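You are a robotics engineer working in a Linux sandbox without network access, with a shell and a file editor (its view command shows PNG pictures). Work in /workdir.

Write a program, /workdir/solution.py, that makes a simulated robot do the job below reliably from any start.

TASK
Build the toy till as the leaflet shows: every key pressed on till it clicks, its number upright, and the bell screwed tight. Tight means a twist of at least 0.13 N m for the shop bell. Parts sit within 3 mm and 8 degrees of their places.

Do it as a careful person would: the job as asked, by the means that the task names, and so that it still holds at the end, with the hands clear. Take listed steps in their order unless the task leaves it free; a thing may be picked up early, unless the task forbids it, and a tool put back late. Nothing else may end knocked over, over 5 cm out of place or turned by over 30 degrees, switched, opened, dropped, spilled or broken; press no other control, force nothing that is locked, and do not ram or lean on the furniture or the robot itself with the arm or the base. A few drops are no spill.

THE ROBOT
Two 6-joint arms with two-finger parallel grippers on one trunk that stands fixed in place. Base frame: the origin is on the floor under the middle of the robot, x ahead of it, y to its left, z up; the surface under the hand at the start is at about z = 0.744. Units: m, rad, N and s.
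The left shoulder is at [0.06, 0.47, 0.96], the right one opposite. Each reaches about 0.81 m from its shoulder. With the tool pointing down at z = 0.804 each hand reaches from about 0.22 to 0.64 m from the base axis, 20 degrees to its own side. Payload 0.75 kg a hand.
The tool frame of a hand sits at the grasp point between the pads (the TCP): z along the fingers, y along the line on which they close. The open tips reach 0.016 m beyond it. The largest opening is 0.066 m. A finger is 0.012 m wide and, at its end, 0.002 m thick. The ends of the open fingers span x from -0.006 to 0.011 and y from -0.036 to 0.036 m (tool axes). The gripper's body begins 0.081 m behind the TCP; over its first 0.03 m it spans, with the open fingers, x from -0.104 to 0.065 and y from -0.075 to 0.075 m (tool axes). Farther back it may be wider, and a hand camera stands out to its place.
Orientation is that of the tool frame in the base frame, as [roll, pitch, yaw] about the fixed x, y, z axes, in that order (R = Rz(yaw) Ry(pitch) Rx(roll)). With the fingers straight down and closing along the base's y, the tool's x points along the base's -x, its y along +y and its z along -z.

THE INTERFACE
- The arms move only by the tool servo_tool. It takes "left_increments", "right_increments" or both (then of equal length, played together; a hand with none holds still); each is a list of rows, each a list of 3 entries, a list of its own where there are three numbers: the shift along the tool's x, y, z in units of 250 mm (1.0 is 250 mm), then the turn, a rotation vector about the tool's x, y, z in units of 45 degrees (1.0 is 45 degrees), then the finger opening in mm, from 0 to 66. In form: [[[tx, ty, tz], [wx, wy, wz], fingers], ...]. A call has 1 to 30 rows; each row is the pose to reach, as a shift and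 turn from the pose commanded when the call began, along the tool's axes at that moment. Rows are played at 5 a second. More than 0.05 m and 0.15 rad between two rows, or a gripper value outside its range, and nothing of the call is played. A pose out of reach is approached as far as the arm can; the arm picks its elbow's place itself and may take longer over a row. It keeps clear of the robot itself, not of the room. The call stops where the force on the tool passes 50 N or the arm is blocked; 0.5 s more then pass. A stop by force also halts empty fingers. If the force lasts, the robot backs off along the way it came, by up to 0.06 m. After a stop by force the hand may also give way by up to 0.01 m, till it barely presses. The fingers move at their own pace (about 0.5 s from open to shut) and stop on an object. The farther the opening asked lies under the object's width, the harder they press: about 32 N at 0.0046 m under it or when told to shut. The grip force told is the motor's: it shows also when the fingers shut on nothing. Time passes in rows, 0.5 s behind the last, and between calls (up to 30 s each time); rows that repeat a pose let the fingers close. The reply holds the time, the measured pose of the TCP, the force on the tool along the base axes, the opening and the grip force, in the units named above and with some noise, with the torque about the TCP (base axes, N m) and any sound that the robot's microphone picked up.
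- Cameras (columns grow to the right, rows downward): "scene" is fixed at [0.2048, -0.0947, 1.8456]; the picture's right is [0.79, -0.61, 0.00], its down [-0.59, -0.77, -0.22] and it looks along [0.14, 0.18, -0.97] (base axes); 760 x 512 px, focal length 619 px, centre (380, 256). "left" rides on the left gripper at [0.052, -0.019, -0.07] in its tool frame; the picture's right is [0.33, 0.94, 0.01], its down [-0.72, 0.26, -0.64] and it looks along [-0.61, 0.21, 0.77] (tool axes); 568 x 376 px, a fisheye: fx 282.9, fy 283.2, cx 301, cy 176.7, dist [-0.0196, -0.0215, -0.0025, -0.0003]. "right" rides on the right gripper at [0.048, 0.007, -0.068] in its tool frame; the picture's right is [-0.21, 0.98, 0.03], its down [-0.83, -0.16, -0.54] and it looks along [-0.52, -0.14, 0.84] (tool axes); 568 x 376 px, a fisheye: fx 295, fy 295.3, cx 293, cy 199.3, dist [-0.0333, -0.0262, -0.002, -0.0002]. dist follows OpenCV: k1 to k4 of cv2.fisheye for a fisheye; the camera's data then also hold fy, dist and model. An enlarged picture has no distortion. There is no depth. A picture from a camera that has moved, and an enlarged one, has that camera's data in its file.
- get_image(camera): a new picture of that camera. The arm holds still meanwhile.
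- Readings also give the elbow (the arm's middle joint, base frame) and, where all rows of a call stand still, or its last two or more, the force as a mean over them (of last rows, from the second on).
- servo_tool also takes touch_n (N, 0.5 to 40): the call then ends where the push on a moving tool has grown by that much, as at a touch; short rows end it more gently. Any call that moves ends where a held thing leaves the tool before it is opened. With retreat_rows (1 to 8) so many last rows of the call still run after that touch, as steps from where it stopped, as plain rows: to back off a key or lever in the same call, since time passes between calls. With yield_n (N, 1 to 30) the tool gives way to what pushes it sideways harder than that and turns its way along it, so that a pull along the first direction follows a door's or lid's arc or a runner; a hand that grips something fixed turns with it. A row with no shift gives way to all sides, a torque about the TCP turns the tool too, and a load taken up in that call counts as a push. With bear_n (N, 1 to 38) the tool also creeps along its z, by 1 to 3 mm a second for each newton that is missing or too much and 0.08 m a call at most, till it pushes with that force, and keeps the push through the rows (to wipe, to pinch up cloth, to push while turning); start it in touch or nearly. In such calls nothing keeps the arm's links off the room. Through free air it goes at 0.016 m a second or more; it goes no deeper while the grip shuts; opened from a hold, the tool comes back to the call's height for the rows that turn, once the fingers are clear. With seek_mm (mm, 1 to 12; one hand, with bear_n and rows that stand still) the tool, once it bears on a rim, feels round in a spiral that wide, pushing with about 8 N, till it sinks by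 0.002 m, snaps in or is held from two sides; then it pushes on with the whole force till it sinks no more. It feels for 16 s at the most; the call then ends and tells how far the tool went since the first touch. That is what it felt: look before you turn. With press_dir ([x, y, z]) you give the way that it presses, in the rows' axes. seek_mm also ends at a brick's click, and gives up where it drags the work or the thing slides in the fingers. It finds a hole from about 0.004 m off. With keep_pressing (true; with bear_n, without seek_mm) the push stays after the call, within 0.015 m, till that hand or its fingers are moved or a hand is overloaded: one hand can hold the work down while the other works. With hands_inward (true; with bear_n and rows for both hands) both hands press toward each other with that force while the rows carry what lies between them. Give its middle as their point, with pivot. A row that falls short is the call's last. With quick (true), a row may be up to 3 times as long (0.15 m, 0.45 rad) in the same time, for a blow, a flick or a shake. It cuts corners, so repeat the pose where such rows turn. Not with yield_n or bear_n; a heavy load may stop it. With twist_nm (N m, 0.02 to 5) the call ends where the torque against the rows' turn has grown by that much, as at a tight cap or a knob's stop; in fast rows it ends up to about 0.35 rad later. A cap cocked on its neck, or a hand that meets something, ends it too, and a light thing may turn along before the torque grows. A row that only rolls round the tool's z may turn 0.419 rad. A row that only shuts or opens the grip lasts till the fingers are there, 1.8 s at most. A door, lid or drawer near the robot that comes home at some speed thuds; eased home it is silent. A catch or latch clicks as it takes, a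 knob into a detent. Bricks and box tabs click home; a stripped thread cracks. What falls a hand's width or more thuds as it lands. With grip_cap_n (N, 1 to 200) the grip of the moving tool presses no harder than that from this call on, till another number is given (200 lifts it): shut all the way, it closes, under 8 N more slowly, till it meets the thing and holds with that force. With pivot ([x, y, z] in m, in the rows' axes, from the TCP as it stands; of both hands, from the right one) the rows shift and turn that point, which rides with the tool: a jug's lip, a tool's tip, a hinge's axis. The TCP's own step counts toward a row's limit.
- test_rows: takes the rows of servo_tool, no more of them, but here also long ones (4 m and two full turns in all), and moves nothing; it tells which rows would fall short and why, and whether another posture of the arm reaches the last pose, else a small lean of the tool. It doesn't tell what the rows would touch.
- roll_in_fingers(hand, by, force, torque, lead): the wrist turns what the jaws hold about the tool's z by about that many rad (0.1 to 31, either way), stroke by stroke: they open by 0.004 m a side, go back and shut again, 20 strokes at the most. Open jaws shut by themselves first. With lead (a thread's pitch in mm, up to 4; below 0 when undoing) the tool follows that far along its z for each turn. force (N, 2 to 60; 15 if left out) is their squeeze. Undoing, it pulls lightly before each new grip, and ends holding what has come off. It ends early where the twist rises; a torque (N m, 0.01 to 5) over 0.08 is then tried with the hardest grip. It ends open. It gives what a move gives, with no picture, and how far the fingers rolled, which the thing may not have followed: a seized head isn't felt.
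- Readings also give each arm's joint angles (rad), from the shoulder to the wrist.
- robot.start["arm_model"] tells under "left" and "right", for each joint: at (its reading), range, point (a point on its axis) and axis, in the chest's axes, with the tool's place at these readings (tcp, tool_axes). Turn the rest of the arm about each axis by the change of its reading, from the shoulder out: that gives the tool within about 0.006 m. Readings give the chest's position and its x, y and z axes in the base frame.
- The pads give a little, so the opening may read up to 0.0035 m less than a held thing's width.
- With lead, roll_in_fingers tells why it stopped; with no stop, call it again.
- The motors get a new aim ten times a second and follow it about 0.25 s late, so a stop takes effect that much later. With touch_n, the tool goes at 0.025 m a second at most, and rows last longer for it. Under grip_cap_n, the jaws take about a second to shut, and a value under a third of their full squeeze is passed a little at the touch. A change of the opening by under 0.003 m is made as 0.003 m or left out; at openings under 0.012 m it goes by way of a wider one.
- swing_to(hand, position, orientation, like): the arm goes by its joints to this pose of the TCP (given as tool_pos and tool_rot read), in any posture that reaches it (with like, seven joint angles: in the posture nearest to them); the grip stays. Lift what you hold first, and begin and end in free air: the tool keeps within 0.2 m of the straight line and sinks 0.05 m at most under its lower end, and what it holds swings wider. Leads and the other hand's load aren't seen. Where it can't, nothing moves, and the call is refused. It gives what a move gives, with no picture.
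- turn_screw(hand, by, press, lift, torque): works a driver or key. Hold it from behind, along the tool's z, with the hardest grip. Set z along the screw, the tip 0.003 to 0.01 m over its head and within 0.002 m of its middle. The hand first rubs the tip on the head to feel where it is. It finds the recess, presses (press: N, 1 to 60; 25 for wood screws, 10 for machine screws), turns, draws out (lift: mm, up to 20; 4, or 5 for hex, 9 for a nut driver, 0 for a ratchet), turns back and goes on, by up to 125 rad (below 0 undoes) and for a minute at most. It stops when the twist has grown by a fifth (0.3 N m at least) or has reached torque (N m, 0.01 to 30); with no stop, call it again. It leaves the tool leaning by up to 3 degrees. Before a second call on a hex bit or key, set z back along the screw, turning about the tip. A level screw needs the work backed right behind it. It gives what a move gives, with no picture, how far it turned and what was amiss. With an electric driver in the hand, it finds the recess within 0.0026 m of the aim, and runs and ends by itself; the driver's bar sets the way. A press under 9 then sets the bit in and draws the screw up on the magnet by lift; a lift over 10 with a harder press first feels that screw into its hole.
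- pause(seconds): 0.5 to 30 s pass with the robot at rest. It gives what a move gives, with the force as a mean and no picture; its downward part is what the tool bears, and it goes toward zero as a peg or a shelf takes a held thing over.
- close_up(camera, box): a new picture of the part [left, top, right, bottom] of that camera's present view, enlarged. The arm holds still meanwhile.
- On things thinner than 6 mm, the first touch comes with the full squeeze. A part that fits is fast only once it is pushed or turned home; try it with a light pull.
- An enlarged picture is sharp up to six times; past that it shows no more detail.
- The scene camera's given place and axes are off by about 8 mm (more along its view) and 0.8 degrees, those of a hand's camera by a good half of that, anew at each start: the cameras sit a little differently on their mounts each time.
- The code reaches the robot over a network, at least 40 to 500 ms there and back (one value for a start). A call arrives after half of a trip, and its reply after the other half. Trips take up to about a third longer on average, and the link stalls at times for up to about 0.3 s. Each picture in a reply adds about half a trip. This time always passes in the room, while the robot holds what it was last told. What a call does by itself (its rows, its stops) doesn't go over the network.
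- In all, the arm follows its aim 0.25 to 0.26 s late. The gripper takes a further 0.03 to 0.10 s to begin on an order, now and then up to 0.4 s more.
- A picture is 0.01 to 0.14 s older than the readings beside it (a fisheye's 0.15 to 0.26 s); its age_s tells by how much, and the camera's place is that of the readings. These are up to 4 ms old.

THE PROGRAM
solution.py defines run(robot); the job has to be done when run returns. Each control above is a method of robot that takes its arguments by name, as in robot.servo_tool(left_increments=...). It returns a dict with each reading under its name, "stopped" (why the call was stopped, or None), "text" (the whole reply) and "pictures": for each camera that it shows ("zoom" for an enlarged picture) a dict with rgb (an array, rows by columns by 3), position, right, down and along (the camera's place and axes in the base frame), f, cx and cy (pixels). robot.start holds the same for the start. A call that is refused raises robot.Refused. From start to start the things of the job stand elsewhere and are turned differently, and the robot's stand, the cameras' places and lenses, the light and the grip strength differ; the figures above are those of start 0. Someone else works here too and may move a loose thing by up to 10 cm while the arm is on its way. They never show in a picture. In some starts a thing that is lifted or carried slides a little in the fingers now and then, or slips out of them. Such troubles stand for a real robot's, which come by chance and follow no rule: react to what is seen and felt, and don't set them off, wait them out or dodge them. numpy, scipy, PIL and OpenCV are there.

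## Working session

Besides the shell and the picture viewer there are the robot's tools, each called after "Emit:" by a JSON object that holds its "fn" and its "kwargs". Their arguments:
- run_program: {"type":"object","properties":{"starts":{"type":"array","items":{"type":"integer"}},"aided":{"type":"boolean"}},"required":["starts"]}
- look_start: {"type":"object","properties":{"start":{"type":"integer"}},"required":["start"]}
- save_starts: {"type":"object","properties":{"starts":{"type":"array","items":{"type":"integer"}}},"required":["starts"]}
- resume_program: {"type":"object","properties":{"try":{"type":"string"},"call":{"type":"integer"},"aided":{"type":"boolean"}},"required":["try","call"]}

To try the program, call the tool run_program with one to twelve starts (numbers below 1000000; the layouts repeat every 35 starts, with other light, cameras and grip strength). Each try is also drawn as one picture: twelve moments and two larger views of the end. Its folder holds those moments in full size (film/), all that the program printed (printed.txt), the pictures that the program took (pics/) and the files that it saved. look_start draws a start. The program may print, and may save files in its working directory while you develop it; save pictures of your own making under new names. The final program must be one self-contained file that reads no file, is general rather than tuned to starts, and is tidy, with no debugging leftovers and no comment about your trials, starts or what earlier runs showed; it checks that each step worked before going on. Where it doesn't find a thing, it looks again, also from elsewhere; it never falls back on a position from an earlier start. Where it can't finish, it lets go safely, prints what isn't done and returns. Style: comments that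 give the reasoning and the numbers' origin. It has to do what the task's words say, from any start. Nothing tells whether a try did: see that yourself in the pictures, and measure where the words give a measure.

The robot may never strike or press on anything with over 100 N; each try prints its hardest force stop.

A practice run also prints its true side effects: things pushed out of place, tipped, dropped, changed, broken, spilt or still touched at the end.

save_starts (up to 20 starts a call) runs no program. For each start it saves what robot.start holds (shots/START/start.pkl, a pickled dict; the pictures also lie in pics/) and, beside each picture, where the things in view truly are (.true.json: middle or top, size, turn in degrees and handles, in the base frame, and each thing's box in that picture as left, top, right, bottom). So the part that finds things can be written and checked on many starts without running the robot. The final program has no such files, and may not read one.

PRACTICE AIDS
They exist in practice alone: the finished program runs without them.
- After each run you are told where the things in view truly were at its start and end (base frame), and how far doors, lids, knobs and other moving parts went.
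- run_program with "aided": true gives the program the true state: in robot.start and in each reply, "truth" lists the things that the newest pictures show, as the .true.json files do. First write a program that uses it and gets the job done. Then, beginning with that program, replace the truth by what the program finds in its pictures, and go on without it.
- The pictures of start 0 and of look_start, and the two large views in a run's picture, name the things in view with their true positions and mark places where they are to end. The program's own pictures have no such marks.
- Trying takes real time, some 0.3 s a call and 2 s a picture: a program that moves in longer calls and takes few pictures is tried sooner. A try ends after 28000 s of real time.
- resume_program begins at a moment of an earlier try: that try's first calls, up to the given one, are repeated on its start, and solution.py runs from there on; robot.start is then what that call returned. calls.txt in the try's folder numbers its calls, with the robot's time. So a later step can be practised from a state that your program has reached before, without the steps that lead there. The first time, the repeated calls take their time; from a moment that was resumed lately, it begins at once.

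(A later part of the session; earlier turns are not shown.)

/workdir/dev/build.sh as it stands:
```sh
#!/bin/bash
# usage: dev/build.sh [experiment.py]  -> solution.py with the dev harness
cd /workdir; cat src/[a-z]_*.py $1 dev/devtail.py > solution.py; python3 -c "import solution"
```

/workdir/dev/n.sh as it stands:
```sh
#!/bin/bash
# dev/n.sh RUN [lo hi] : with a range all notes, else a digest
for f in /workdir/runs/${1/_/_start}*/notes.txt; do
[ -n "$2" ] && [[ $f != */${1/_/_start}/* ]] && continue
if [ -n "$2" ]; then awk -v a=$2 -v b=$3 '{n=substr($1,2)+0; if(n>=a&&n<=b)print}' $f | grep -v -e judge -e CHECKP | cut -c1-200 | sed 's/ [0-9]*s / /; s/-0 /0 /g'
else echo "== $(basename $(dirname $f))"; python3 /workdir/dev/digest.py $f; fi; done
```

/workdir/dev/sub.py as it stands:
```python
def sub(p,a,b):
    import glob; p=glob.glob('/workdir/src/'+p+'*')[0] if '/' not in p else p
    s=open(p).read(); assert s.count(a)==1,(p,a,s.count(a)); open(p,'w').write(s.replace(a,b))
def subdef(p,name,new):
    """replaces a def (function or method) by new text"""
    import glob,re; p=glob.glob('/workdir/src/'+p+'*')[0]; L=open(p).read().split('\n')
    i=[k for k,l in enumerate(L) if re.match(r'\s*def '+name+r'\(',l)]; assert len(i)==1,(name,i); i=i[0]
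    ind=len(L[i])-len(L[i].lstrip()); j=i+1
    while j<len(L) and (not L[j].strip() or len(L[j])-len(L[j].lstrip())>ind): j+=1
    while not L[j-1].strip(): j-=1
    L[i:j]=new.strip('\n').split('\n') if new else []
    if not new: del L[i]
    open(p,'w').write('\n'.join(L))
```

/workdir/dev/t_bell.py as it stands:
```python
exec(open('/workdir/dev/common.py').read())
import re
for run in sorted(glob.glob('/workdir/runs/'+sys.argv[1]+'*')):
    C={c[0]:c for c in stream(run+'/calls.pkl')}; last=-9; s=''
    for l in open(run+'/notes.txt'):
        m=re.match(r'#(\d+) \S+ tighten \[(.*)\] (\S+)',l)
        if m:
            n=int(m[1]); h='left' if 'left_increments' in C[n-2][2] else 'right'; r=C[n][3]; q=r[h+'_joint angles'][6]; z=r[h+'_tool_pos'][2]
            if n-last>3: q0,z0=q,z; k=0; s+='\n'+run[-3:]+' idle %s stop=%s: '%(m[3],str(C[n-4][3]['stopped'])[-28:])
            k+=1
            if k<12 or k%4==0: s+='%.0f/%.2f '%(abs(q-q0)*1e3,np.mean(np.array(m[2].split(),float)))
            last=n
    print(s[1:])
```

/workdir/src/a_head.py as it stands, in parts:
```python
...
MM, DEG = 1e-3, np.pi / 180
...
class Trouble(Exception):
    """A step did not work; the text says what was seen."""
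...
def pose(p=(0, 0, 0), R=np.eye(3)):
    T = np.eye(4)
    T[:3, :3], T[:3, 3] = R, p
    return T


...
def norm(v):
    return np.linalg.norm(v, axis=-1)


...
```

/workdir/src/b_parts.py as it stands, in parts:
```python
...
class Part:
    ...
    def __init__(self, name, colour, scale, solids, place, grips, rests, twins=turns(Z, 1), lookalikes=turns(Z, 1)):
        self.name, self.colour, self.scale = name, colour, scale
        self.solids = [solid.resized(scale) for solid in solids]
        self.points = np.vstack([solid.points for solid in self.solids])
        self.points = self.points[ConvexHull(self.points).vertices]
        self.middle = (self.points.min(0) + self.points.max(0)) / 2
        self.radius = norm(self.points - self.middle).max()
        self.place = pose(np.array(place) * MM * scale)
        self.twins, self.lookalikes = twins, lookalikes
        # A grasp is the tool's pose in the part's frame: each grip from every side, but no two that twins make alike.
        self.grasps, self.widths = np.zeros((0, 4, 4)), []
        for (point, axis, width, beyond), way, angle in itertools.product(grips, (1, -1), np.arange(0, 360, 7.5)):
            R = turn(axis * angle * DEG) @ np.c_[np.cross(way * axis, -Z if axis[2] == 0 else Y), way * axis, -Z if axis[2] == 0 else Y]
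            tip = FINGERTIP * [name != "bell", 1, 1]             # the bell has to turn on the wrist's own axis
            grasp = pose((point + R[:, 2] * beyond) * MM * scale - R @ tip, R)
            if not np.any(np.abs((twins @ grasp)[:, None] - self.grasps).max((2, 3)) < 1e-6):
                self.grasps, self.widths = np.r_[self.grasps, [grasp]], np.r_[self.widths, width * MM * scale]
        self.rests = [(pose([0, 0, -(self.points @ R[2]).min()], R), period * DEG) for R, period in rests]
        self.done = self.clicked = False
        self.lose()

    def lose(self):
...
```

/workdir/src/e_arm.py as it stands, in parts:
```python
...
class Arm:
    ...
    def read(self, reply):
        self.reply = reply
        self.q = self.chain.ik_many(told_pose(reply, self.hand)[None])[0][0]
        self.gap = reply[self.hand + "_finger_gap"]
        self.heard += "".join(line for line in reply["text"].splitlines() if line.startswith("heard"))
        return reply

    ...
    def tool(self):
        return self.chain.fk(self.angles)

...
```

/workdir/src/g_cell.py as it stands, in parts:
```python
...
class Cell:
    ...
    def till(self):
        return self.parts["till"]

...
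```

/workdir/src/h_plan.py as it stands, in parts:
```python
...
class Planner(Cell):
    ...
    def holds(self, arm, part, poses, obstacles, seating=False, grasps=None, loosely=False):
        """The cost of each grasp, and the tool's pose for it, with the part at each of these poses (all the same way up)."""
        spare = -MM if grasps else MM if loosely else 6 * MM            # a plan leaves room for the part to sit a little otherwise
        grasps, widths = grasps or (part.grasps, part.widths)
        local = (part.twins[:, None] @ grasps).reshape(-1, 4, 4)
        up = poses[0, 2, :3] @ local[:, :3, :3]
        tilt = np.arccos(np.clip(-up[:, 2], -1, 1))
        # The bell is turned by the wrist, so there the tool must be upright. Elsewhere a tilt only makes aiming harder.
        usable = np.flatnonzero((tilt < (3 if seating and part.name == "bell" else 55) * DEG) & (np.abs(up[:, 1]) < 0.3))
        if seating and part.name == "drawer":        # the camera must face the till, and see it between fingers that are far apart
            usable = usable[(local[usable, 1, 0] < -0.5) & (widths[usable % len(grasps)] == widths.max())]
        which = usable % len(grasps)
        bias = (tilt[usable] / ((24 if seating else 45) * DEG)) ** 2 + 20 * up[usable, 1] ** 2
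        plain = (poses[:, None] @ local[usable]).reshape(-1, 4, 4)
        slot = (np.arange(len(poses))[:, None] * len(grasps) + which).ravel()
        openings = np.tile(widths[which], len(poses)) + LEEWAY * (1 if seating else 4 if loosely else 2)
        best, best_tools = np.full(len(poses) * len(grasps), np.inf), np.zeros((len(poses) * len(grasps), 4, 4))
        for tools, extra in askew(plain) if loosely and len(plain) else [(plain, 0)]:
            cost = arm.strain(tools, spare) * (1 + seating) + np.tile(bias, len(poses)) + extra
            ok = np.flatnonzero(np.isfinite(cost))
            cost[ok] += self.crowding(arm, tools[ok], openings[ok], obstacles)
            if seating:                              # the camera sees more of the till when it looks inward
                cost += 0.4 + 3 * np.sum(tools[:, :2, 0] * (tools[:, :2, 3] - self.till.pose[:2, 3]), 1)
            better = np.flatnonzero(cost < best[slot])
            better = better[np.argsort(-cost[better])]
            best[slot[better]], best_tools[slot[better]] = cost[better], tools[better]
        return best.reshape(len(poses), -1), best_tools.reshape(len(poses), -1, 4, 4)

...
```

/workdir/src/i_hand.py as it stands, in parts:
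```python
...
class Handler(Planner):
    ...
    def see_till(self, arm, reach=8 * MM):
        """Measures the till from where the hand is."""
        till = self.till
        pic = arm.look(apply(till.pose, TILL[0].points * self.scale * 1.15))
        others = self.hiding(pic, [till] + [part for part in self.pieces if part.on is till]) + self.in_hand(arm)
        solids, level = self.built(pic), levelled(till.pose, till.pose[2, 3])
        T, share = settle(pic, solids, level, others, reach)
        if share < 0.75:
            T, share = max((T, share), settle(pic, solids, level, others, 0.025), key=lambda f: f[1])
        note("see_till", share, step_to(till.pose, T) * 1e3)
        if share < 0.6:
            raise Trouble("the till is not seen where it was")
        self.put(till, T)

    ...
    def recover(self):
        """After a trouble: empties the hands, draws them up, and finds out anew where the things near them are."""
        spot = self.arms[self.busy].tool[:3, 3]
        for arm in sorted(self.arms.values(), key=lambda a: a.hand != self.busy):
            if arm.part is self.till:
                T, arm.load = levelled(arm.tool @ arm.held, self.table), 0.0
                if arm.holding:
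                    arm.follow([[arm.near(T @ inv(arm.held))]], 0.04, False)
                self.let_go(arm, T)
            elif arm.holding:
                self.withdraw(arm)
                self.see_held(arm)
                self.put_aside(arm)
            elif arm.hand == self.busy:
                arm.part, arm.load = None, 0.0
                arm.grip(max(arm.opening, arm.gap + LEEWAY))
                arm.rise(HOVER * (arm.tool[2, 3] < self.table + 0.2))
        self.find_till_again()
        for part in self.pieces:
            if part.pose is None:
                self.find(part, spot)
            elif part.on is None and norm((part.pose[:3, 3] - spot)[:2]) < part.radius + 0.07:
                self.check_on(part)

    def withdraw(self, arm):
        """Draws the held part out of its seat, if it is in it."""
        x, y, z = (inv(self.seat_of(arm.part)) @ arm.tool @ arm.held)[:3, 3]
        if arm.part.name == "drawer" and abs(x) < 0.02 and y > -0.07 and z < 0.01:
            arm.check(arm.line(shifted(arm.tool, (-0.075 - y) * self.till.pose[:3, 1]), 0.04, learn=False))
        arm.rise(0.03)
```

View /tmp/a.png

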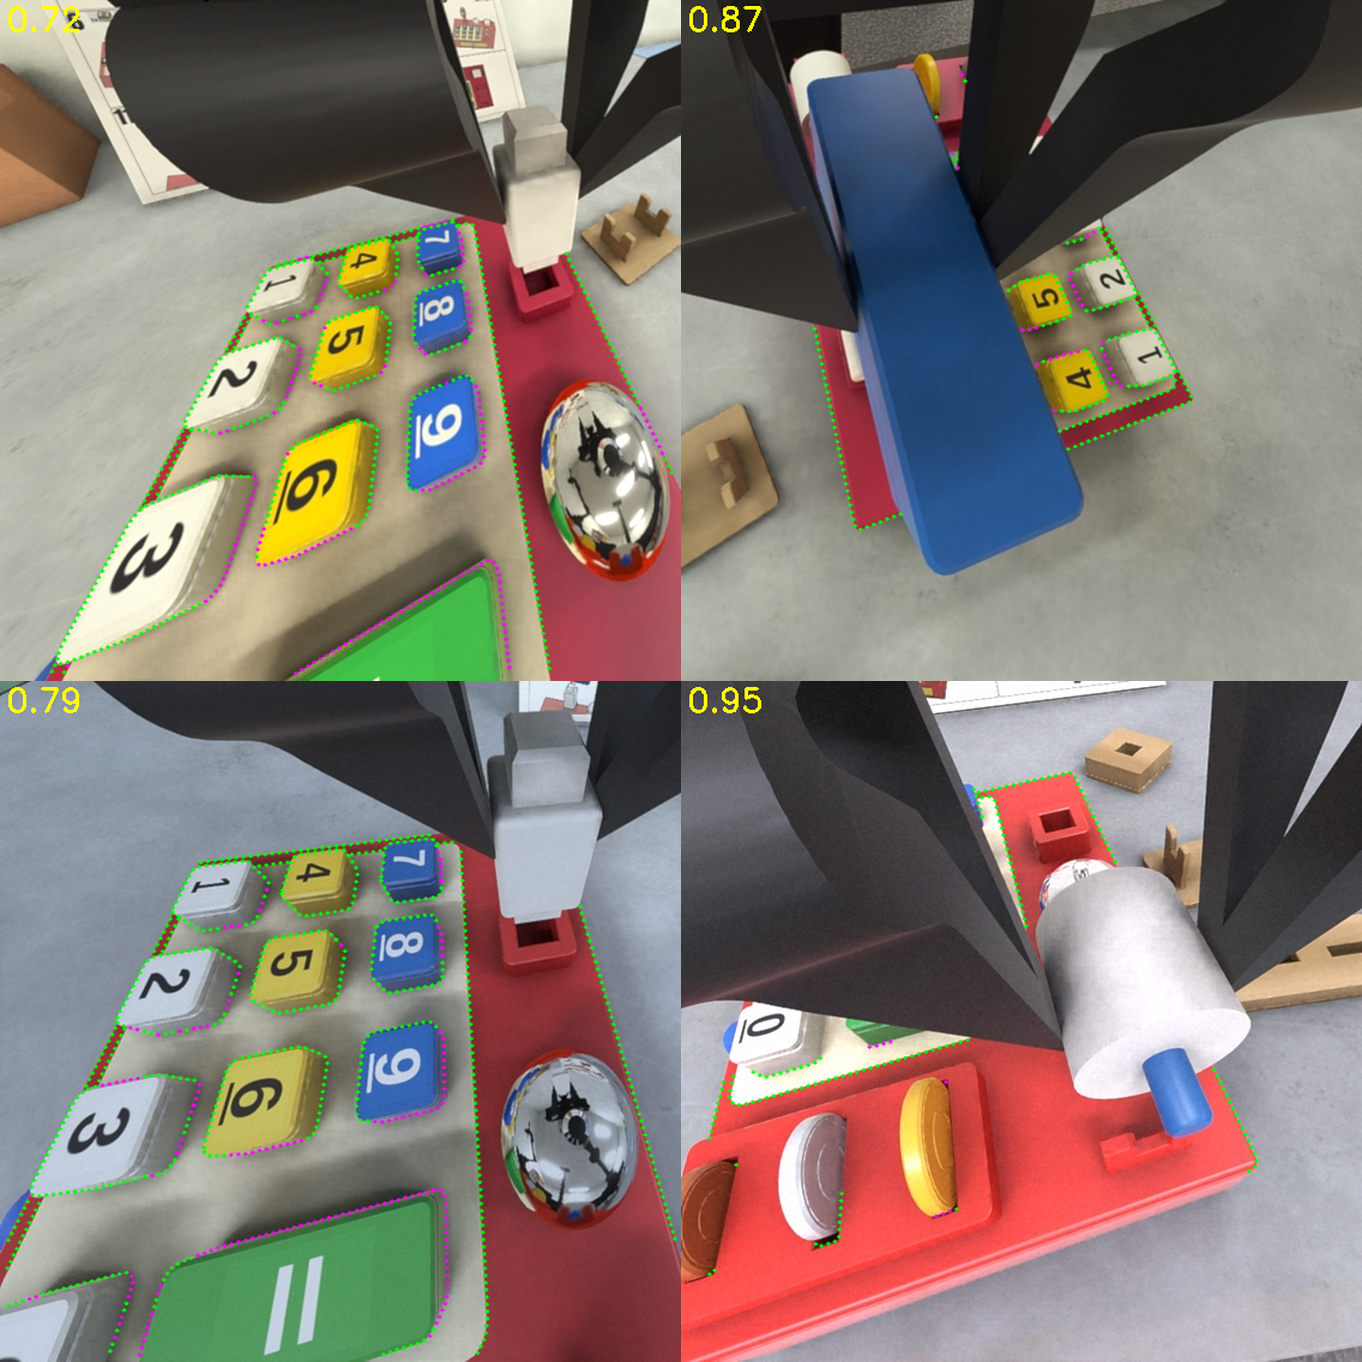

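```bash
cd /workdir && cat > /tmp/e.py <<'E'
exec(open('/workdir/dev/sub.py').read())
sub('h_plan','''                cost += 0.4 + 3 * np.sum(tools[:, :2, 0] * (tools[:, :2, 3] - self.till.pose[:2, 3]), 1)
''','''                cost += 0.4 + 3 * np.sum(tools[:, :2, 0] * (tools[:, :2, 3] - self.till.pose[:2, 3]), 1)
                cost += sum(2.0 * (tools[:, :3, 0] @ side > 0.85) for side in part.tried)
''')
sub('b_parts','''        self.done = self.clicked = False
''','''        self.done = self.clicked = False
        self.tried = []                              # the tool's x at failed attempts; the next had better come from another side
''')
sub('i_hand','''            elif arm.holding:
                self.withdraw(arm)
''','''            elif arm.holding:
                arm.part.tried.append(arm.tool[:3, 0])
                self.withdraw(arm)
''')
sub('i_hand','''        if share < 0.6:
            raise Trouble("the till is not seen where it was")''','''        if share < (0.5 if norm((T - level)[:3, 3]) < 3 * MM else 0.6):
            raise Trouble("the till is not seen where it was")''')
sub('/workdir/dev/t_bell.py',"C[n-2][2] else 'right'","C[n][2] else 'right'")
sub('/workdir/dev/t_bell.py',"C[n-4][3]['stopped'])[-28:]","C[n-2][3]['stopped'])[25:60]")
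E
python3 /tmp/e.py; dev/build.sh; rm -rf runs/02[0-8]_* runs/0[01]*_*; df -h . | tail -1
```

```text
/dev/vda        252G  4.4G   77G   6% /
```

Emit:
{"fn": "run_program", "kwargs": {"starts": [70,72,73,74,75,76,77,78]}}

```text
start 70: the program ran to its end; ended at 1393 s after 939 calls; force stops 0; side effects: none; picture: runs/031_start70/film.png
truly, at the start (base frame, m): till body middle [0.477, -0.036, 0.783], turned -96.0 degrees; cash insert middle [0.574, 0.24, 0.761], turned 91.0 degrees; display post middle [0.369, -0.244, 0.777], turned -176.0 degrees; price display middle [0.609, -0.28, 0.764], turned 108.0 degrees; paper roll middle [0.424, -0.354, 0.76], turned -29.0 degrees; gold play coin middle [0.287, -0.262, 0.765], turned 78.0 degrees; silver play coin middle [0.306, -0.171, 0.763], turned 78.0 degrees; brown play coin middle [0.296, -0.217, 0.761], turned 78.0 degrees; number five key middle [0.258, 0.12, 0.752], turned -4.0 degrees; number seven key middle [0.455, 0.439, 0.752], turned -7.0 degrees; number two key middle [0.307, -0.091, 0.752], turned -172.0 degrees; number nine key middle [0.463, 0.124, 0.752], turned 106.0 degrees; number one key middle [0.343, 0.463, 0.752], turned -174.0 degrees; number zero key middle [0.267, 0.08, 0.752], turned 30.0 degrees; number eight key middle [0.536, 0.121, 0.752], turned -18.0 degrees; number three key middle [0.327, 0.374, 0.752], turned -28.0 degrees
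truly, at the end (base frame, m): till body middle [0.372, -0.002, 0.783], turned -165.0 degrees; cash insert middle [0.364, 0.032, 0.767], turned -165.0 degrees; display post middle [0.433, -0.048, 0.828], turned -165.0 degrees; price display middle [0.433, -0.049, 0.868], turned -165.0 degrees; paper roll middle [0.311, -0.072, 0.814], turned 15.0 degrees; gold play coin middle [0.293, -0.019, 0.811], turned -165.0 degrees; silver play coin middle [0.287, 0.011, 0.809], turned -165.0 degrees; brown play coin middle [0.279, 0.04, 0.807], turned -165.0 degrees; number five key middle [0.412, 0.031, 0.802], turned -165.0 degrees; number seven key middle [0.456, 0.006, 0.802], turned -165.0 degrees; number two key middle [0.403, 0.066, 0.802], turned -166.0 degrees; number nine key middle [0.387, -0.012, 0.802], turned -165.0 degrees; number one key middle [0.438, 0.075, 0.802], turned -165.0 degrees; number zero key middle [0.332, 0.047, 0.802], turned -165.0 degrees; number eight key middle [0.422, -0.003, 0.802], turned -165.0 degrees; number three key middle [0.369, 0.057, 0.802], turned -166.0 degrees
bell: tightened with 0.21 N m
The till is built.
real 1347 s, cpu 48 s, 430 MB

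start 72: the program ran to its end; ended at 1395 s after 1048 calls; force stops 0; side effects: none; picture: runs/031_start72/film.png
truly, at the start (base frame, m): till body middle [0.563, -0.127, 0.779], turned -86.0 degrees; cash insert middle [0.504, 0.263, 0.758], turned 102.0 degrees; display post middle [0.415, -0.239, 0.773], turned -122.0 degrees; price display middle [0.717, -0.39, 0.761], turned 54.0 degrees; paper roll middle [0.335, -0.489, 0.757], turned -114.0 degrees; gold play coin middle [0.394, -0.377, 0.761], turned 116.0 degrees; silver play coin middle [0.434, -0.461, 0.76], turned -64.0 degrees; brown play coin middle [0.415, -0.42, 0.758], turned 115.0 degrees; number five key middle [0.298, -0.195, 0.748], turned 163.0 degrees; number seven key middle [0.356, 0.227, 0.748], turned 23.0 degrees; number two key middle [0.386, 0.062, 0.748], turned -111.0 degrees; number nine key middle [0.311, 0.299, 0.748], turned -142.0 degrees; number one key middle [0.289, 0.243, 0.748], turned -20.0 degrees; number zero key middle [0.259, 0.148, 0.748], turned -103.0 degrees; number eight key middle [0.5, 0.038, 0.748], turned -32.0 degrees; number three key middle [0.575, 0.026, 0.748], turned 3.0 degrees
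truly, at the end (base frame, m): till body middle [0.375, -0.004, 0.779], turned -171.0 degrees; cash insert middle [0.37, 0.031, 0.764], turned -171.0 degrees; display post middle [0.415, -0.239, 0.773], turned -122.0 degrees; price display middle [0.717, -0.39, 0.761], turned 54.0 degrees; paper roll middle [0.308, -0.068, 0.81], turned 10.0 degrees; gold play coin middle [0.296, -0.013, 0.807], turned 10.0 degrees; silver play coin middle [0.291, 0.016, 0.805], turned -171.0 degrees; brown play coin middle [0.287, 0.045, 0.803], turned 10.0 degrees; number five key middle [0.418, 0.025, 0.798], turned -171.0 degrees; number seven key middle [0.459, -0.004, 0.798], turned -171.0 degrees; number two key middle [0.413, 0.06, 0.798], turned -171.0 degrees; number nine key middle [0.389, -0.016, 0.798], turned -171.0 degrees; number one key middle [0.448, 0.066, 0.798], turned -171.0 degrees; number zero key middle [0.34, 0.048, 0.798], turned -171.0 degrees; number eight key middle [0.424, -0.01, 0.798], turned -171.0 degrees; number three key middle [0.377, 0.054, 0.798], turned -171.0 degrees
bell: tightened with 0.22 N m
the fingers don't get down beside the post
the fingers shut to 0.0 mm on the post
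the fingers shut to 0.0 mm on the post
the fingers shut to 0.0 mm on the post
the fingers don't get down beside the post
the fingers shut to 0.0 mm on the post
the fingers don't get down beside the post
Stopped: that step failed seven times. Not done: post, display
real 1333 s, cpu 49 s, 446 MB

start 73: the program ran to its end; ended at 1466 s after 984 calls; force stops 3, the hardest at 57 N; side effects: none; picture: runs/031_start73/film.png
truly, at the start (base frame, m): till body middle [0.505, -0.094, 0.786], turned 174.0 degrees; cash insert middle [0.537, 0.28, 0.762], turned 3.0 degrees; display post middle [0.52, -0.525, 0.78], turned -148.0 degrees; price display middle [0.473, -0.431, 0.766], turned -23.0 degrees; paper roll middle [0.257, -0.153, 0.761], turned 152.0 degrees; gold play coin middle [0.265, -0.504, 0.766], turned 84.0 degrees; silver play coin middle [0.275, -0.403, 0.764], turned 85.0 degrees; brown play coin middle [0.27, -0.455, 0.762], turned -96.0 degrees; number five key middle [0.264, 0.102, 0.752], turned -89.0 degrees; number seven key middle [0.343, 0.079, 0.752], turned 64.0 degrees; number two key middle [0.39, 0.203, 0.752], turned 112.0 degrees; number nine key middle [0.334, 0.239, 0.752], turned -32.0 degrees; number one key middle [0.394, 0.037, 0.752], turned -90.0 degrees; number zero key middle [0.454, 0.046, 0.752], turned -166.0 degrees; number eight key middle [0.396, 0.332, 0.752], turned 23.0 degrees; number three key middle [0.402, 0.092, 0.752], turned 28.0 degrees
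truly, at the end (base frame, m): till body middle [0.363, 0.015, 0.786], turned 179.0 degrees; cash insert middle [0.478, 0.34, 0.762], turned -21.0 degrees; display post middle [0.52, -0.525, 0.78], turned -148.0 degrees; price display middle [0.473, -0.431, 0.766], turned -23.0 degrees; paper roll middle [0.257, -0.153, 0.761], turned 152.0 degrees; gold play coin middle [0.265, -0.504, 0.766], turned 84.0 degrees; silver play coin middle [0.275, -0.403, 0.764], turned 85.0 degrees; brown play coin middle [0.27, -0.455, 0.762], turned -96.0 degrees; number five key middle [0.492, 0.424, 0.752], turned -111.0 degrees; number seven key middle [0.267, 0.302, 0.752], turned 59.0 degrees; number two key middle [0.305, 0.337, 0.752], turned 105.0 degrees; number nine key middle [0.423, 0.452, 0.752], turned -22.0 degrees; number one key middle [0.372, 0.431, 0.752], turned -91.0 degrees; number zero key middle [0.356, 0.352, 0.752], turned 179.0 degrees; number eight key middle [0.347, 0.457, 0.752], turned -44.0 degrees; number three key middle [0.324, 0.305, 0.752], turned -166.0 degrees
the left arm was stopped: stopped in row 5 (left hand): the force on the tool passed its limit at 52 N (the readings are from after the stop); the commanded pose is now the measured one
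the left arm was stopped: stopped in row 5 (left hand): the force on the tool passed its limit at 57 N (the readings are from after the stop); the commanded pose is now the measured one
the left arm was stopped: stopped in row 5 (left hand): the force on the tool passed its limit at 50 N (the readings are from after the stop); the commanded pose is now the measured one
the drawer is not to be found
the drawer is not to be found
the drawer is not to be found
the drawer is not to be found
the drawer is not to be found
the drawer is not to be found
the drawer is not to be found
Stopped: that step failed seven times. Not done: drawer, bell, key 7, key 8, key 9, key 4, key 5, key 6, key 1, key 2, key 3, key 0, key total, brown coin, silver coin, gold coin, roll, post, display
real 1277 s, cpu 114 s, 381 MB

start 74: the program ran to its end; ended at 1397 s after 1077 calls; force stops 0; side effects: none; picture: runs/031_start74/film.png
truly, at the start (base frame, m): till body middle [0.564, -0.039, 0.778], turned 164.0 degrees; cash insert middle [0.587, 0.266, 0.756], turned -179.0 degrees; display post middle [0.653, -0.263, 0.772], turned -56.0 degrees; price display middle [0.365, -0.101, 0.759], turned -147.0 degrees; paper roll middle [0.592, -0.379, 0.755], turned 14.0 degrees; gold play coin middle [0.348, -0.289, 0.76], turned 122.0 degrees; silver play coin middle [0.398, -0.37, 0.758], turned 123.0 degrees; brown play coin middle [0.374, -0.33, 0.756], turned -57.0 degrees; number five key middle [0.406, 0.148, 0.746], turned 79.0 degrees; number seven key middle [0.63, 0.12, 0.746], turned 8.0 degrees; number two key middle [0.407, 0.321, 0.746], turned -28.0 degrees; number nine key middle [0.29, 0.031, 0.746], turned 111.0 degrees; number one key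 middle [0.467, 0.105, 0.746], turned -82.0 degrees; number zero key middle [0.354, 0.128, 0.746], turned 137.0 degrees; number eight key middle [0.398, 0.225, 0.746], turned 13.0 degrees; number three key middle [0.388, 0.27, 0.746], turned -32.0 degrees
truly, at the end (base frame, m): till body middle [0.393, -0.004, 0.778], turned -165.0 degrees; cash insert middle [0.385, 0.031, 0.762], turned -165.0 degrees; display post middle [0.455, -0.05, 0.824], turned -75.0 degrees; price display middle [0.456, -0.05, 0.864], turned -165.0 degrees; paper roll middle [0.331, -0.074, 0.809], turned 15.0 degrees; gold play coin middle [0.312, -0.02, 0.806], turned 15.0 degrees; silver play coin middle [0.307, 0.01, 0.804], turned 15.0 degrees; brown play coin middle [0.299, 0.038, 0.802], turned -165.0 degrees; number five key middle [0.434, 0.03, 0.797], turned -165.0 degrees; number seven key middle [0.479, 0.004, 0.797], turned -165.0 degrees; number two key middle [0.425, 0.066, 0.797], turned -166.0 degrees; number nine key middle [0.408, -0.014, 0.797], turned -166.0 degrees; number one key middle [0.46, 0.075, 0.797], turned -165.0 degrees; number zero key middle [0.353, 0.047, 0.797], turned -165.0 degrees; number eight key middle [0.443, -0.005, 0.797], turned -165.0 degrees; number three key middle [0.39, 0.056, 0.797], turned -165.0 degrees
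bell: tightened with 0.22 N m
The till is built.
real 1443 s, cpu 53 s, 358 MB

start 75: the program ran to its end; ended at 1318 s after 959 calls; force stops 0; side effects: none; picture: runs/031_start75/film.png
truly, at the start (base frame, m): till body middle [0.562, 0.036, 0.785], turned -48.0 degrees; cash insert middle [0.567, 0.351, 0.764], turned -80.0 degrees; display post middle [0.576, -0.25, 0.779], turned -151.0 degrees; price display middle [0.442, -0.053, 0.767], turned 107.0 degrees; paper roll middle [0.723, -0.319, 0.763], turned -23.0 degrees; gold play coin middle [0.352, -0.28, 0.768], turned 100.0 degrees; silver play coin middle [0.336, -0.192, 0.766], turned 100.0 degrees; brown play coin middle [0.344, -0.237, 0.764], turned 100.0 degrees; number five key middle [0.331, 0.083, 0.755], turned 76.0 degrees; number seven key middle [0.315, 0.469, 0.755], turned -173.0 degrees; number two key middle [0.37, -0.072, 0.755], turned -180.0 degrees; number nine key middle [0.31, 0.05, 0.755], turned 118.0 degrees; number one key middle [0.312, 0.308, 0.755], turned -173.0 degrees; number zero key middle [0.374, 0.177, 0.755], turned -171.0 degrees; number eight key middle [0.458, 0.33, 0.755], turned 70.0 degrees; number three key middle [0.544, 0.216, 0.755], turned 61.0 degrees
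truly, at the end (base frame, m): till body middle [0.401, 0.09, 0.785], turned -153.0 degrees; cash insert middle [0.386, 0.121, 0.77], turned -153.0 degrees; display post middle [0.467, 0.06, 0.828], turned -153.0 degrees; price display middle [0.467, 0.06, 0.866], turned -153.0 degrees; paper roll middle [0.357, 0.012, 0.814], turned 27.0 degrees; gold play coin middle [0.331, 0.059, 0.812], turned -153.0 degrees; silver play coin middle [0.318, 0.085, 0.81], turned -153.0 degrees; brown play coin middle [0.305, 0.11, 0.808], turned -153.0 degrees; number five key middle [0.432, 0.13, 0.803], turned -154.0 degrees; number seven key middle [0.479, 0.114, 0.803], turned -154.0 degrees; number two key middle [0.417, 0.16, 0.803], turned -153.0 degrees; number nine key middle [0.417, 0.084, 0.803], turned -154.0 degrees; number one key middle [0.448, 0.176, 0.803], turned -153.0 degrees; number zero key middle [0.354, 0.129, 0.803], turned -153.0 degrees; number eight key middle [0.448, 0.099, 0.803], turned -154.0 degrees; number three key middle [0.386, 0.145, 0.803], turned -153.0 degrees
bell: tightened with 0.22 N m
The till is built.
real 1321 s, cpu 49 s, 518 MB

start 76: the program ran to its end; ended at 573 s after 518 calls; force stops 6, the hardest at 50 N; side effects: none; picture: runs/031_start76/film.png
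truly, at the start (base frame, m): till body middle [0.531, -0.026, 0.784], turned -101.0 degrees; cash insert middle [0.48, 0.3, 0.76], turned 79.0 degrees; display post middle [0.393, -0.022, 0.777], turned 171.0 degrees; price display middle [0.455, -0.372, 0.763], turned -150.0 degrees; paper roll middle [0.271, -0.238, 0.759], turned -160.0 degrees; gold play coin middle [0.388, -0.291, 0.764], turned -121.0 degrees; silver play coin middle [0.341, -0.379, 0.762], turned 62.0 degrees; brown play coin middle [0.364, -0.336, 0.76], turned 64.0 degrees; number five key middle [0.363, 0.343, 0.75], turned 10.0 degrees; number seven key middle [0.634, 0.213, 0.75], turned -93.0 degrees; number two key middle [0.342, 0.198, 0.75], turned 34.0 degrees; number nine key middle [0.31, 0.131, 0.75], turned 102.0 degrees; number one key middle [0.285, 0.324, 0.75], turned -118.0 degrees; number zero key middle [0.346, 0.007, 0.75], turned -123.0 degrees; number eight key middle [0.337, 0.522, 0.75], turned -149.0 degrees; number three key middle [0.512, 0.149, 0.75], turned -161.0 degrees
truly, at the end (base frame, m): till body middle [0.379, 0.02, 0.784], turned -180.0 degrees; cash insert middle [0.48, 0.3, 0.76], turned 79.0 degrees; display post middle [0.452, 0.438, 0.754], turned -61.0 degrees; price display middle [0.455, -0.372, 0.763], turned -150.0 degrees; paper roll middle [0.271, -0.238, 0.759], turned -160.0 degrees; gold play coin middle [0.388, -0.291, 0.764], turned -121.0 degrees; silver play coin middle [0.341, -0.379, 0.762], turned 62.0 degrees; brown play coin middle [0.364, -0.336, 0.76], turned 64.0 degrees; number five key middle [0.363, 0.343, 0.75], turned 10.0 degrees; number seven key middle [0.634, 0.213, 0.75], turned -93.0 degrees; number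 two key middle [0.42, 0.495, 0.75], turned 150.0 degrees; number nine key middle [0.354, 0.297, 0.75], turned 180.0 degrees; number one key middle [0.285, 0.324, 0.75], turned -118.0 degrees; number zero key middle [0.396, 0.558, 0.75], turned -60.0 degrees; number eight key middle [0.337, 0.522, 0.75], turned -149.0 degrees; number three key middle [0.492, 0.485, 0.75], turned -90.0 degrees
the till could not be carried to its site
the till could not be carried to its site
no hand can take the drawer from where it lies
no hand can take the drawer from where it lies
no hand can take the drawer from where it lies
no hand can take the drawer from where it lies
no hand can take the drawer from where it lies
no hand can take the drawer from where it lies
no hand can take the drawer from where it lies
Stopped: that step failed seven times. Not done: drawer, bell, key 7, key 8, key 9, key 4, key 5, key 6, key 1, key 2, key 3, key 0, key total, brown coin, silver coin, gold coin, roll, post, display
real 579 s, cpu 47 s, 472 MB

start 77: the program ran to its end; ended at 386 s after 356 calls; force stops 0; side effects: none; picture: runs/031_start77/film.png
truly, at the start (base frame, m): till body middle [0.498, 0.041, 0.778], turned 178.0 degrees; cash insert middle [0.578, 0.44, 0.755], turned -87.0 degrees; display post middle [0.432, -0.214, 0.772], turned -69.0 degrees; price display middle [0.585, -0.302, 0.758], turned 103.0 degrees; paper roll middle [0.483, -0.267, 0.753], turned 7.0 degrees; gold play coin middle [0.292, -0.255, 0.759], turned -113.0 degrees; silver play coin middle [0.332, -0.162, 0.757], turned 70.0 degrees; brown play coin middle [0.312, -0.21, 0.754], turned 67.0 degrees; number five key middle [0.63, 0.179, 0.744], turned 75.0 degrees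; number seven key middle [0.427, 0.371, 0.744], turned 149.0 degrees; number two key middle [0.315, 0.417, 0.744], turned -77.0 degrees; number nine key middle [0.346, 0.189, 0.744], turned -68.0 degrees; number one key middle [0.298, 0.145, 0.744], turned 126.0 degrees; number zero key middle [0.321, 0.365, 0.744], turned -115.0 degrees; number eight key middle [0.342, 0.293, 0.744], turned 17.0 degrees; number three key middle [0.426, 0.496, 0.744], turned -35.0 degrees
truly, at the end (base frame, m): till body middle [0.498, 0.041, 0.778], turned 178.0 degrees; cash insert middle [0.578, 0.44, 0.755], turned -87.0 degrees; display post middle [0.432, -0.214, 0.772], turned -69.0 degrees; price display middle [0.585, -0.302, 0.758], turned 103.0 degrees; paper roll middle [0.483, -0.267, 0.753], turned 7.0 degrees; gold play coin middle [0.292, -0.255, 0.759], turned -113.0 degrees; silver play coin middle [0.332, -0.162, 0.757], turned 70.0 degrees; brown play coin middle [0.312, -0.21, 0.754], turned 67.0 degrees; number five key middle [0.63, 0.179, 0.744], turned 75.0 degrees; number seven key middle [0.427, 0.371, 0.744], turned 149.0 degrees; number two key middle [0.315, 0.417, 0.744], turned -77.0 degrees; number nine key middle [0.346, 0.189, 0.744], turned -68.0 degrees; number one key middle [0.298, 0.145, 0.744], turned 126.0 degrees; number zero key middle [0.321, 0.365, 0.744], turned -115.0 degrees; number eight key middle [0.342, 0.293, 0.744], turned 17.0 degrees; number three key middle [0.426, 0.496, 0.744], turned -35.0 degrees
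Stopped: the roll is not to be found. Not done: drawer, bell, key 7, key 8, key 9, key 4, key 5, key 6, key 1, key 2, key 3, key 0, key total, brown coin, silver coin, gold coin, roll, post, display
real 563 s, cpu 172 s, 154 MB

start 78: the program ran to its end; ended at 1338 s after 1086 calls; force stops 0; side effects: none; picture: runs/031_start78/film.png
truly, at the start (base frame, m): till body middle [0.598, -0.095, 0.783], turned -69.0 degrees; cash insert middle [0.577, 0.301, 0.76], turned -165.0 degrees; display post middle [0.38, -0.157, 0.777], turned 24.0 degrees; price display middle [0.328, -0.277, 0.763], turned 108.0 degrees; paper roll middle [0.612, -0.407, 0.758], turned 0.0 degrees; gold play coin middle [0.42, -0.418, 0.764], turned -76.0 degrees; silver play coin middle [0.395, -0.32, 0.762], turned -76.0 degrees; brown play coin middle [0.408, -0.37, 0.76], turned 104.0 degrees; number five key middle [0.308, 0.069, 0.75], turned 85.0 degrees; number seven key middle [0.466, 0.205, 0.75], turned -82.0 degrees; number two key middle [0.428, 0.007, 0.75], turned -4.0 degrees; number nine key middle [0.322, 0.167, 0.75], turned -89.0 degrees; number one key middle [0.394, 0.069, 0.75], turned 62.0 degrees; number zero key middle [0.46, 0.313, 0.75], turned 95.0 degrees; number eight key middle [0.478, 0.099, 0.75], turned -157.0 degrees; number three key middle [0.437, -0.074, 0.75], turned 16.0 degrees
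truly, at the end (base frame, m): till body middle [0.414, -0.044, 0.783], turned -151.0 degrees; cash insert middle [0.396, -0.011, 0.766], turned -151.0 degrees; display post middle [0.49, -0.075, 0.832], turned 29.0 degrees; price display middle [0.49, -0.075, 0.875], turned -151.0 degrees; paper roll middle [0.369, -0.133, 0.817], turned 29.0 degrees; gold play coin middle [0.338, -0.082, 0.814], turned 29.0 degrees; silver play coin middle [0.321, -0.054, 0.811], turned -151.0 degrees; brown play coin middle [0.306, -0.025, 0.809], turned -151.0 degrees; number five key middle [0.448, 0.002, 0.803], turned -151.0 degrees; number seven key middle [0.5, -0.013, 0.803], turned -151.0 degrees; number two key middle [0.429, 0.036, 0.803], turned -151.0 degrees; number nine key middle [0.432, -0.051, 0.803], turned -151.0 degrees; number one key middle [0.463, 0.054, 0.803], turned -151.0 degrees; number zero key middle [0.359, -0.003, 0.803], turned -151.0 degrees; number eight key middle [0.466, -0.032, 0.803], turned -151.0 degrees; number three key middle [0.395, 0.017, 0.803], turned -151.0 degrees
bell: tightened with 0.22 N m
The till is built.
real 1393 s, cpu 59 s, 388 MB
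```

```bash
cd /workdir && dev/n.sh 031_ | cut -c1-200; python3 dev/t_bell.py 031
```

```text
== 031_start70
#241 [right hand out of reach, approached as far as the arm can: row 5 (row 5: the arm would meet the robot's body; short by 0.004 
#266 find 6 0.95 <516.4 354.6 752.6 y177.6 t0.0> 
#937 1388s picks 26 | tries 6:2 1:2 | proud 19 bell:-2.8 roll:1.0
== 031_start72
#265 see_held 3 0.98 20.8 [-1.8 -2.6 0.77 -97.5 23.6 130] 
#304 find 9 0.9 <246.7 260.6 748.2 y-128.5 t0.0> 
#924 find post 0.67 <199.2 470.5 773.4 y91.8 t0.0> x3
#936 [left hand out of reach, approached as far as the arm can: row 5 (row 5: the arm would meet the robot's body; short by 0.005  x14
#942 TROUBLE the fingers don't get down beside the post x3
#957 TROUBLE the fingers shut to 0.0 mm on the post x4
#1045 1391s picks 30 | tries bell:2 9:3 | proud 17 bell:-1.0 brown:-2.0 silver:-1.2
== 031_start73
#266 [stopped in row 5 (left hand): the force on the tool passed its limit at 52 N (the readings are from after the stop); the com x3
#266 TROUBLE the left arm was stopped: stopped in row 5 (left hand): the force on the tool passed its limit at 52 N (the readings  x3
#280 see_held 7 0.94 21.5 [7.3 0.01 -4.8 0.03 -569 -0.05] 
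#314 find 9 0.94 <413.6 457.2 749.9 y-20.7 t0.0> 
#423 find 3 0.49 <297.4 341.4 753.0 y16.9 t90.0> 
#444 find drawer 0.29 <352.9 721.6 741.8 y-95.1 t0.0> 
#500 find 2 0.42 <199.8 457.1 753.0 y87.9 t90.0> 
#506 find 8 0.94 <337.0 462.7 749.9 y-42.8 t0.0> 
#582 find drawer 0 None x7
#582 TROUBLE the drawer is not to be found x7
#981 1460s picks 10 | tries | proud 0
== 031_start74
#331 find 2 0.95 <457.0 375.4 744.3 y-28.2 t0.0> 
#353 find total 0.74 <492.1 378.8 747.2 y14.7 t90.0> 
#790 see_held 2 0.99 20.4 [-1.1 -0.01 3.5 -0.02 0.5 -0.01] 
#1075 1392s picks 31 | tries drawer:4 1:2 | proud 19 2:1.1 total:-1.1 gold:-1.2 display:1.1
== 031_start75
#300 see_held display 0.98 21.4 [1.3 -0 3.1 -0.06 -3.4 -0.21] 
#509 [stopped in row 10 (left hand): the held thing left the tool; the commanded pose is now the measured one] 
#957 1313s picks 28 | tries | proud 19 bell:-2.2 total:-1.4
== 031_start76
#278 find bell 0.75 <620.6 -225.6 749.2 y-3.9 t0.0> 
#390 [stopped in row 10 (left hand): the arm was blocked; the commanded pose is now the measured one] x8
#393 TROUBLE the till could not be carried to its site 
#424 TROUBLE the till could not be carried to its site 
#438 find post 1 <331.8 9.5 753.4 y-90.2 t90.0> 
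#490 TROUBLE no hand can take the drawer from where it lies x7
#515 568s picks 10 | tries | proud 0
== 031_start77
#353 find roll 0 None 
#353 372s picks 0 | tries | proud 0
== 031_start78
#421 find bell 0.89 <405.0 -558.3 751.1 y5.0 t0.0> x4
#845 poke right 1.4 <-0.0 -1.0 24.6 y90.0 t172.0> 
#930 see_held silver 0.98 4.2 [-1.2 0.01 4.2 -0.21 0.01 0.06] 
#1067 poke right 0.95 <0.0 3.3 33.2 y-90.0 t180.0> 
#1084 1333s picks 29 | tries 0:2 | proud 19 bell:-2.3 gold:1.0 display:1.4
t70 idle 0.08 stop=and): the torque grew by the amount: 0/-0.15 0/-0.12 1/0.13 3/0.14 5/0.17 15/0.15 15/0.12 22/0.22 24/0.21 26/0.27 26/0.23 45/0.25 57/0.43 
t72 idle 0.09 stop=and): the torque grew by the amount: 0/-0.06 0/-0.07 2/0.12 2/0.15 9/0.20 20/0.15 21/0.16 21/0.21 21/0.21 27/0.28 27/0.27 28/0.49 

t74 idle 0.12 stop=and): the torque grew by the amount: 0/-0.12 0/-0.02 0/0.03 0/0.08 0/0.11 2/0.25 14/0.24 14/0.27 14/0.25 23/0.32 25/0.29 35/0.33 53/0.36 73/0.24 93/0.31 112/0.31 
t75 idle 0.11 stop=nd): the torque grew by the amount : 0/0.09 0/0.10 0/0.15 3/0.22 5/0.17 15/0.20 21/0.22 22/0.20 26/0.23 35/0.19 40/0.22 42/0.19 61/0.38 


t78 idle 0.12 stop=and): the torque grew by the amount: 0/0.00 4/0.16 6/0.12 7/0.20 18/0.23 20/0.15 25/0.26 25/0.22 30/0.33 32/0.27 35/0.51 
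```

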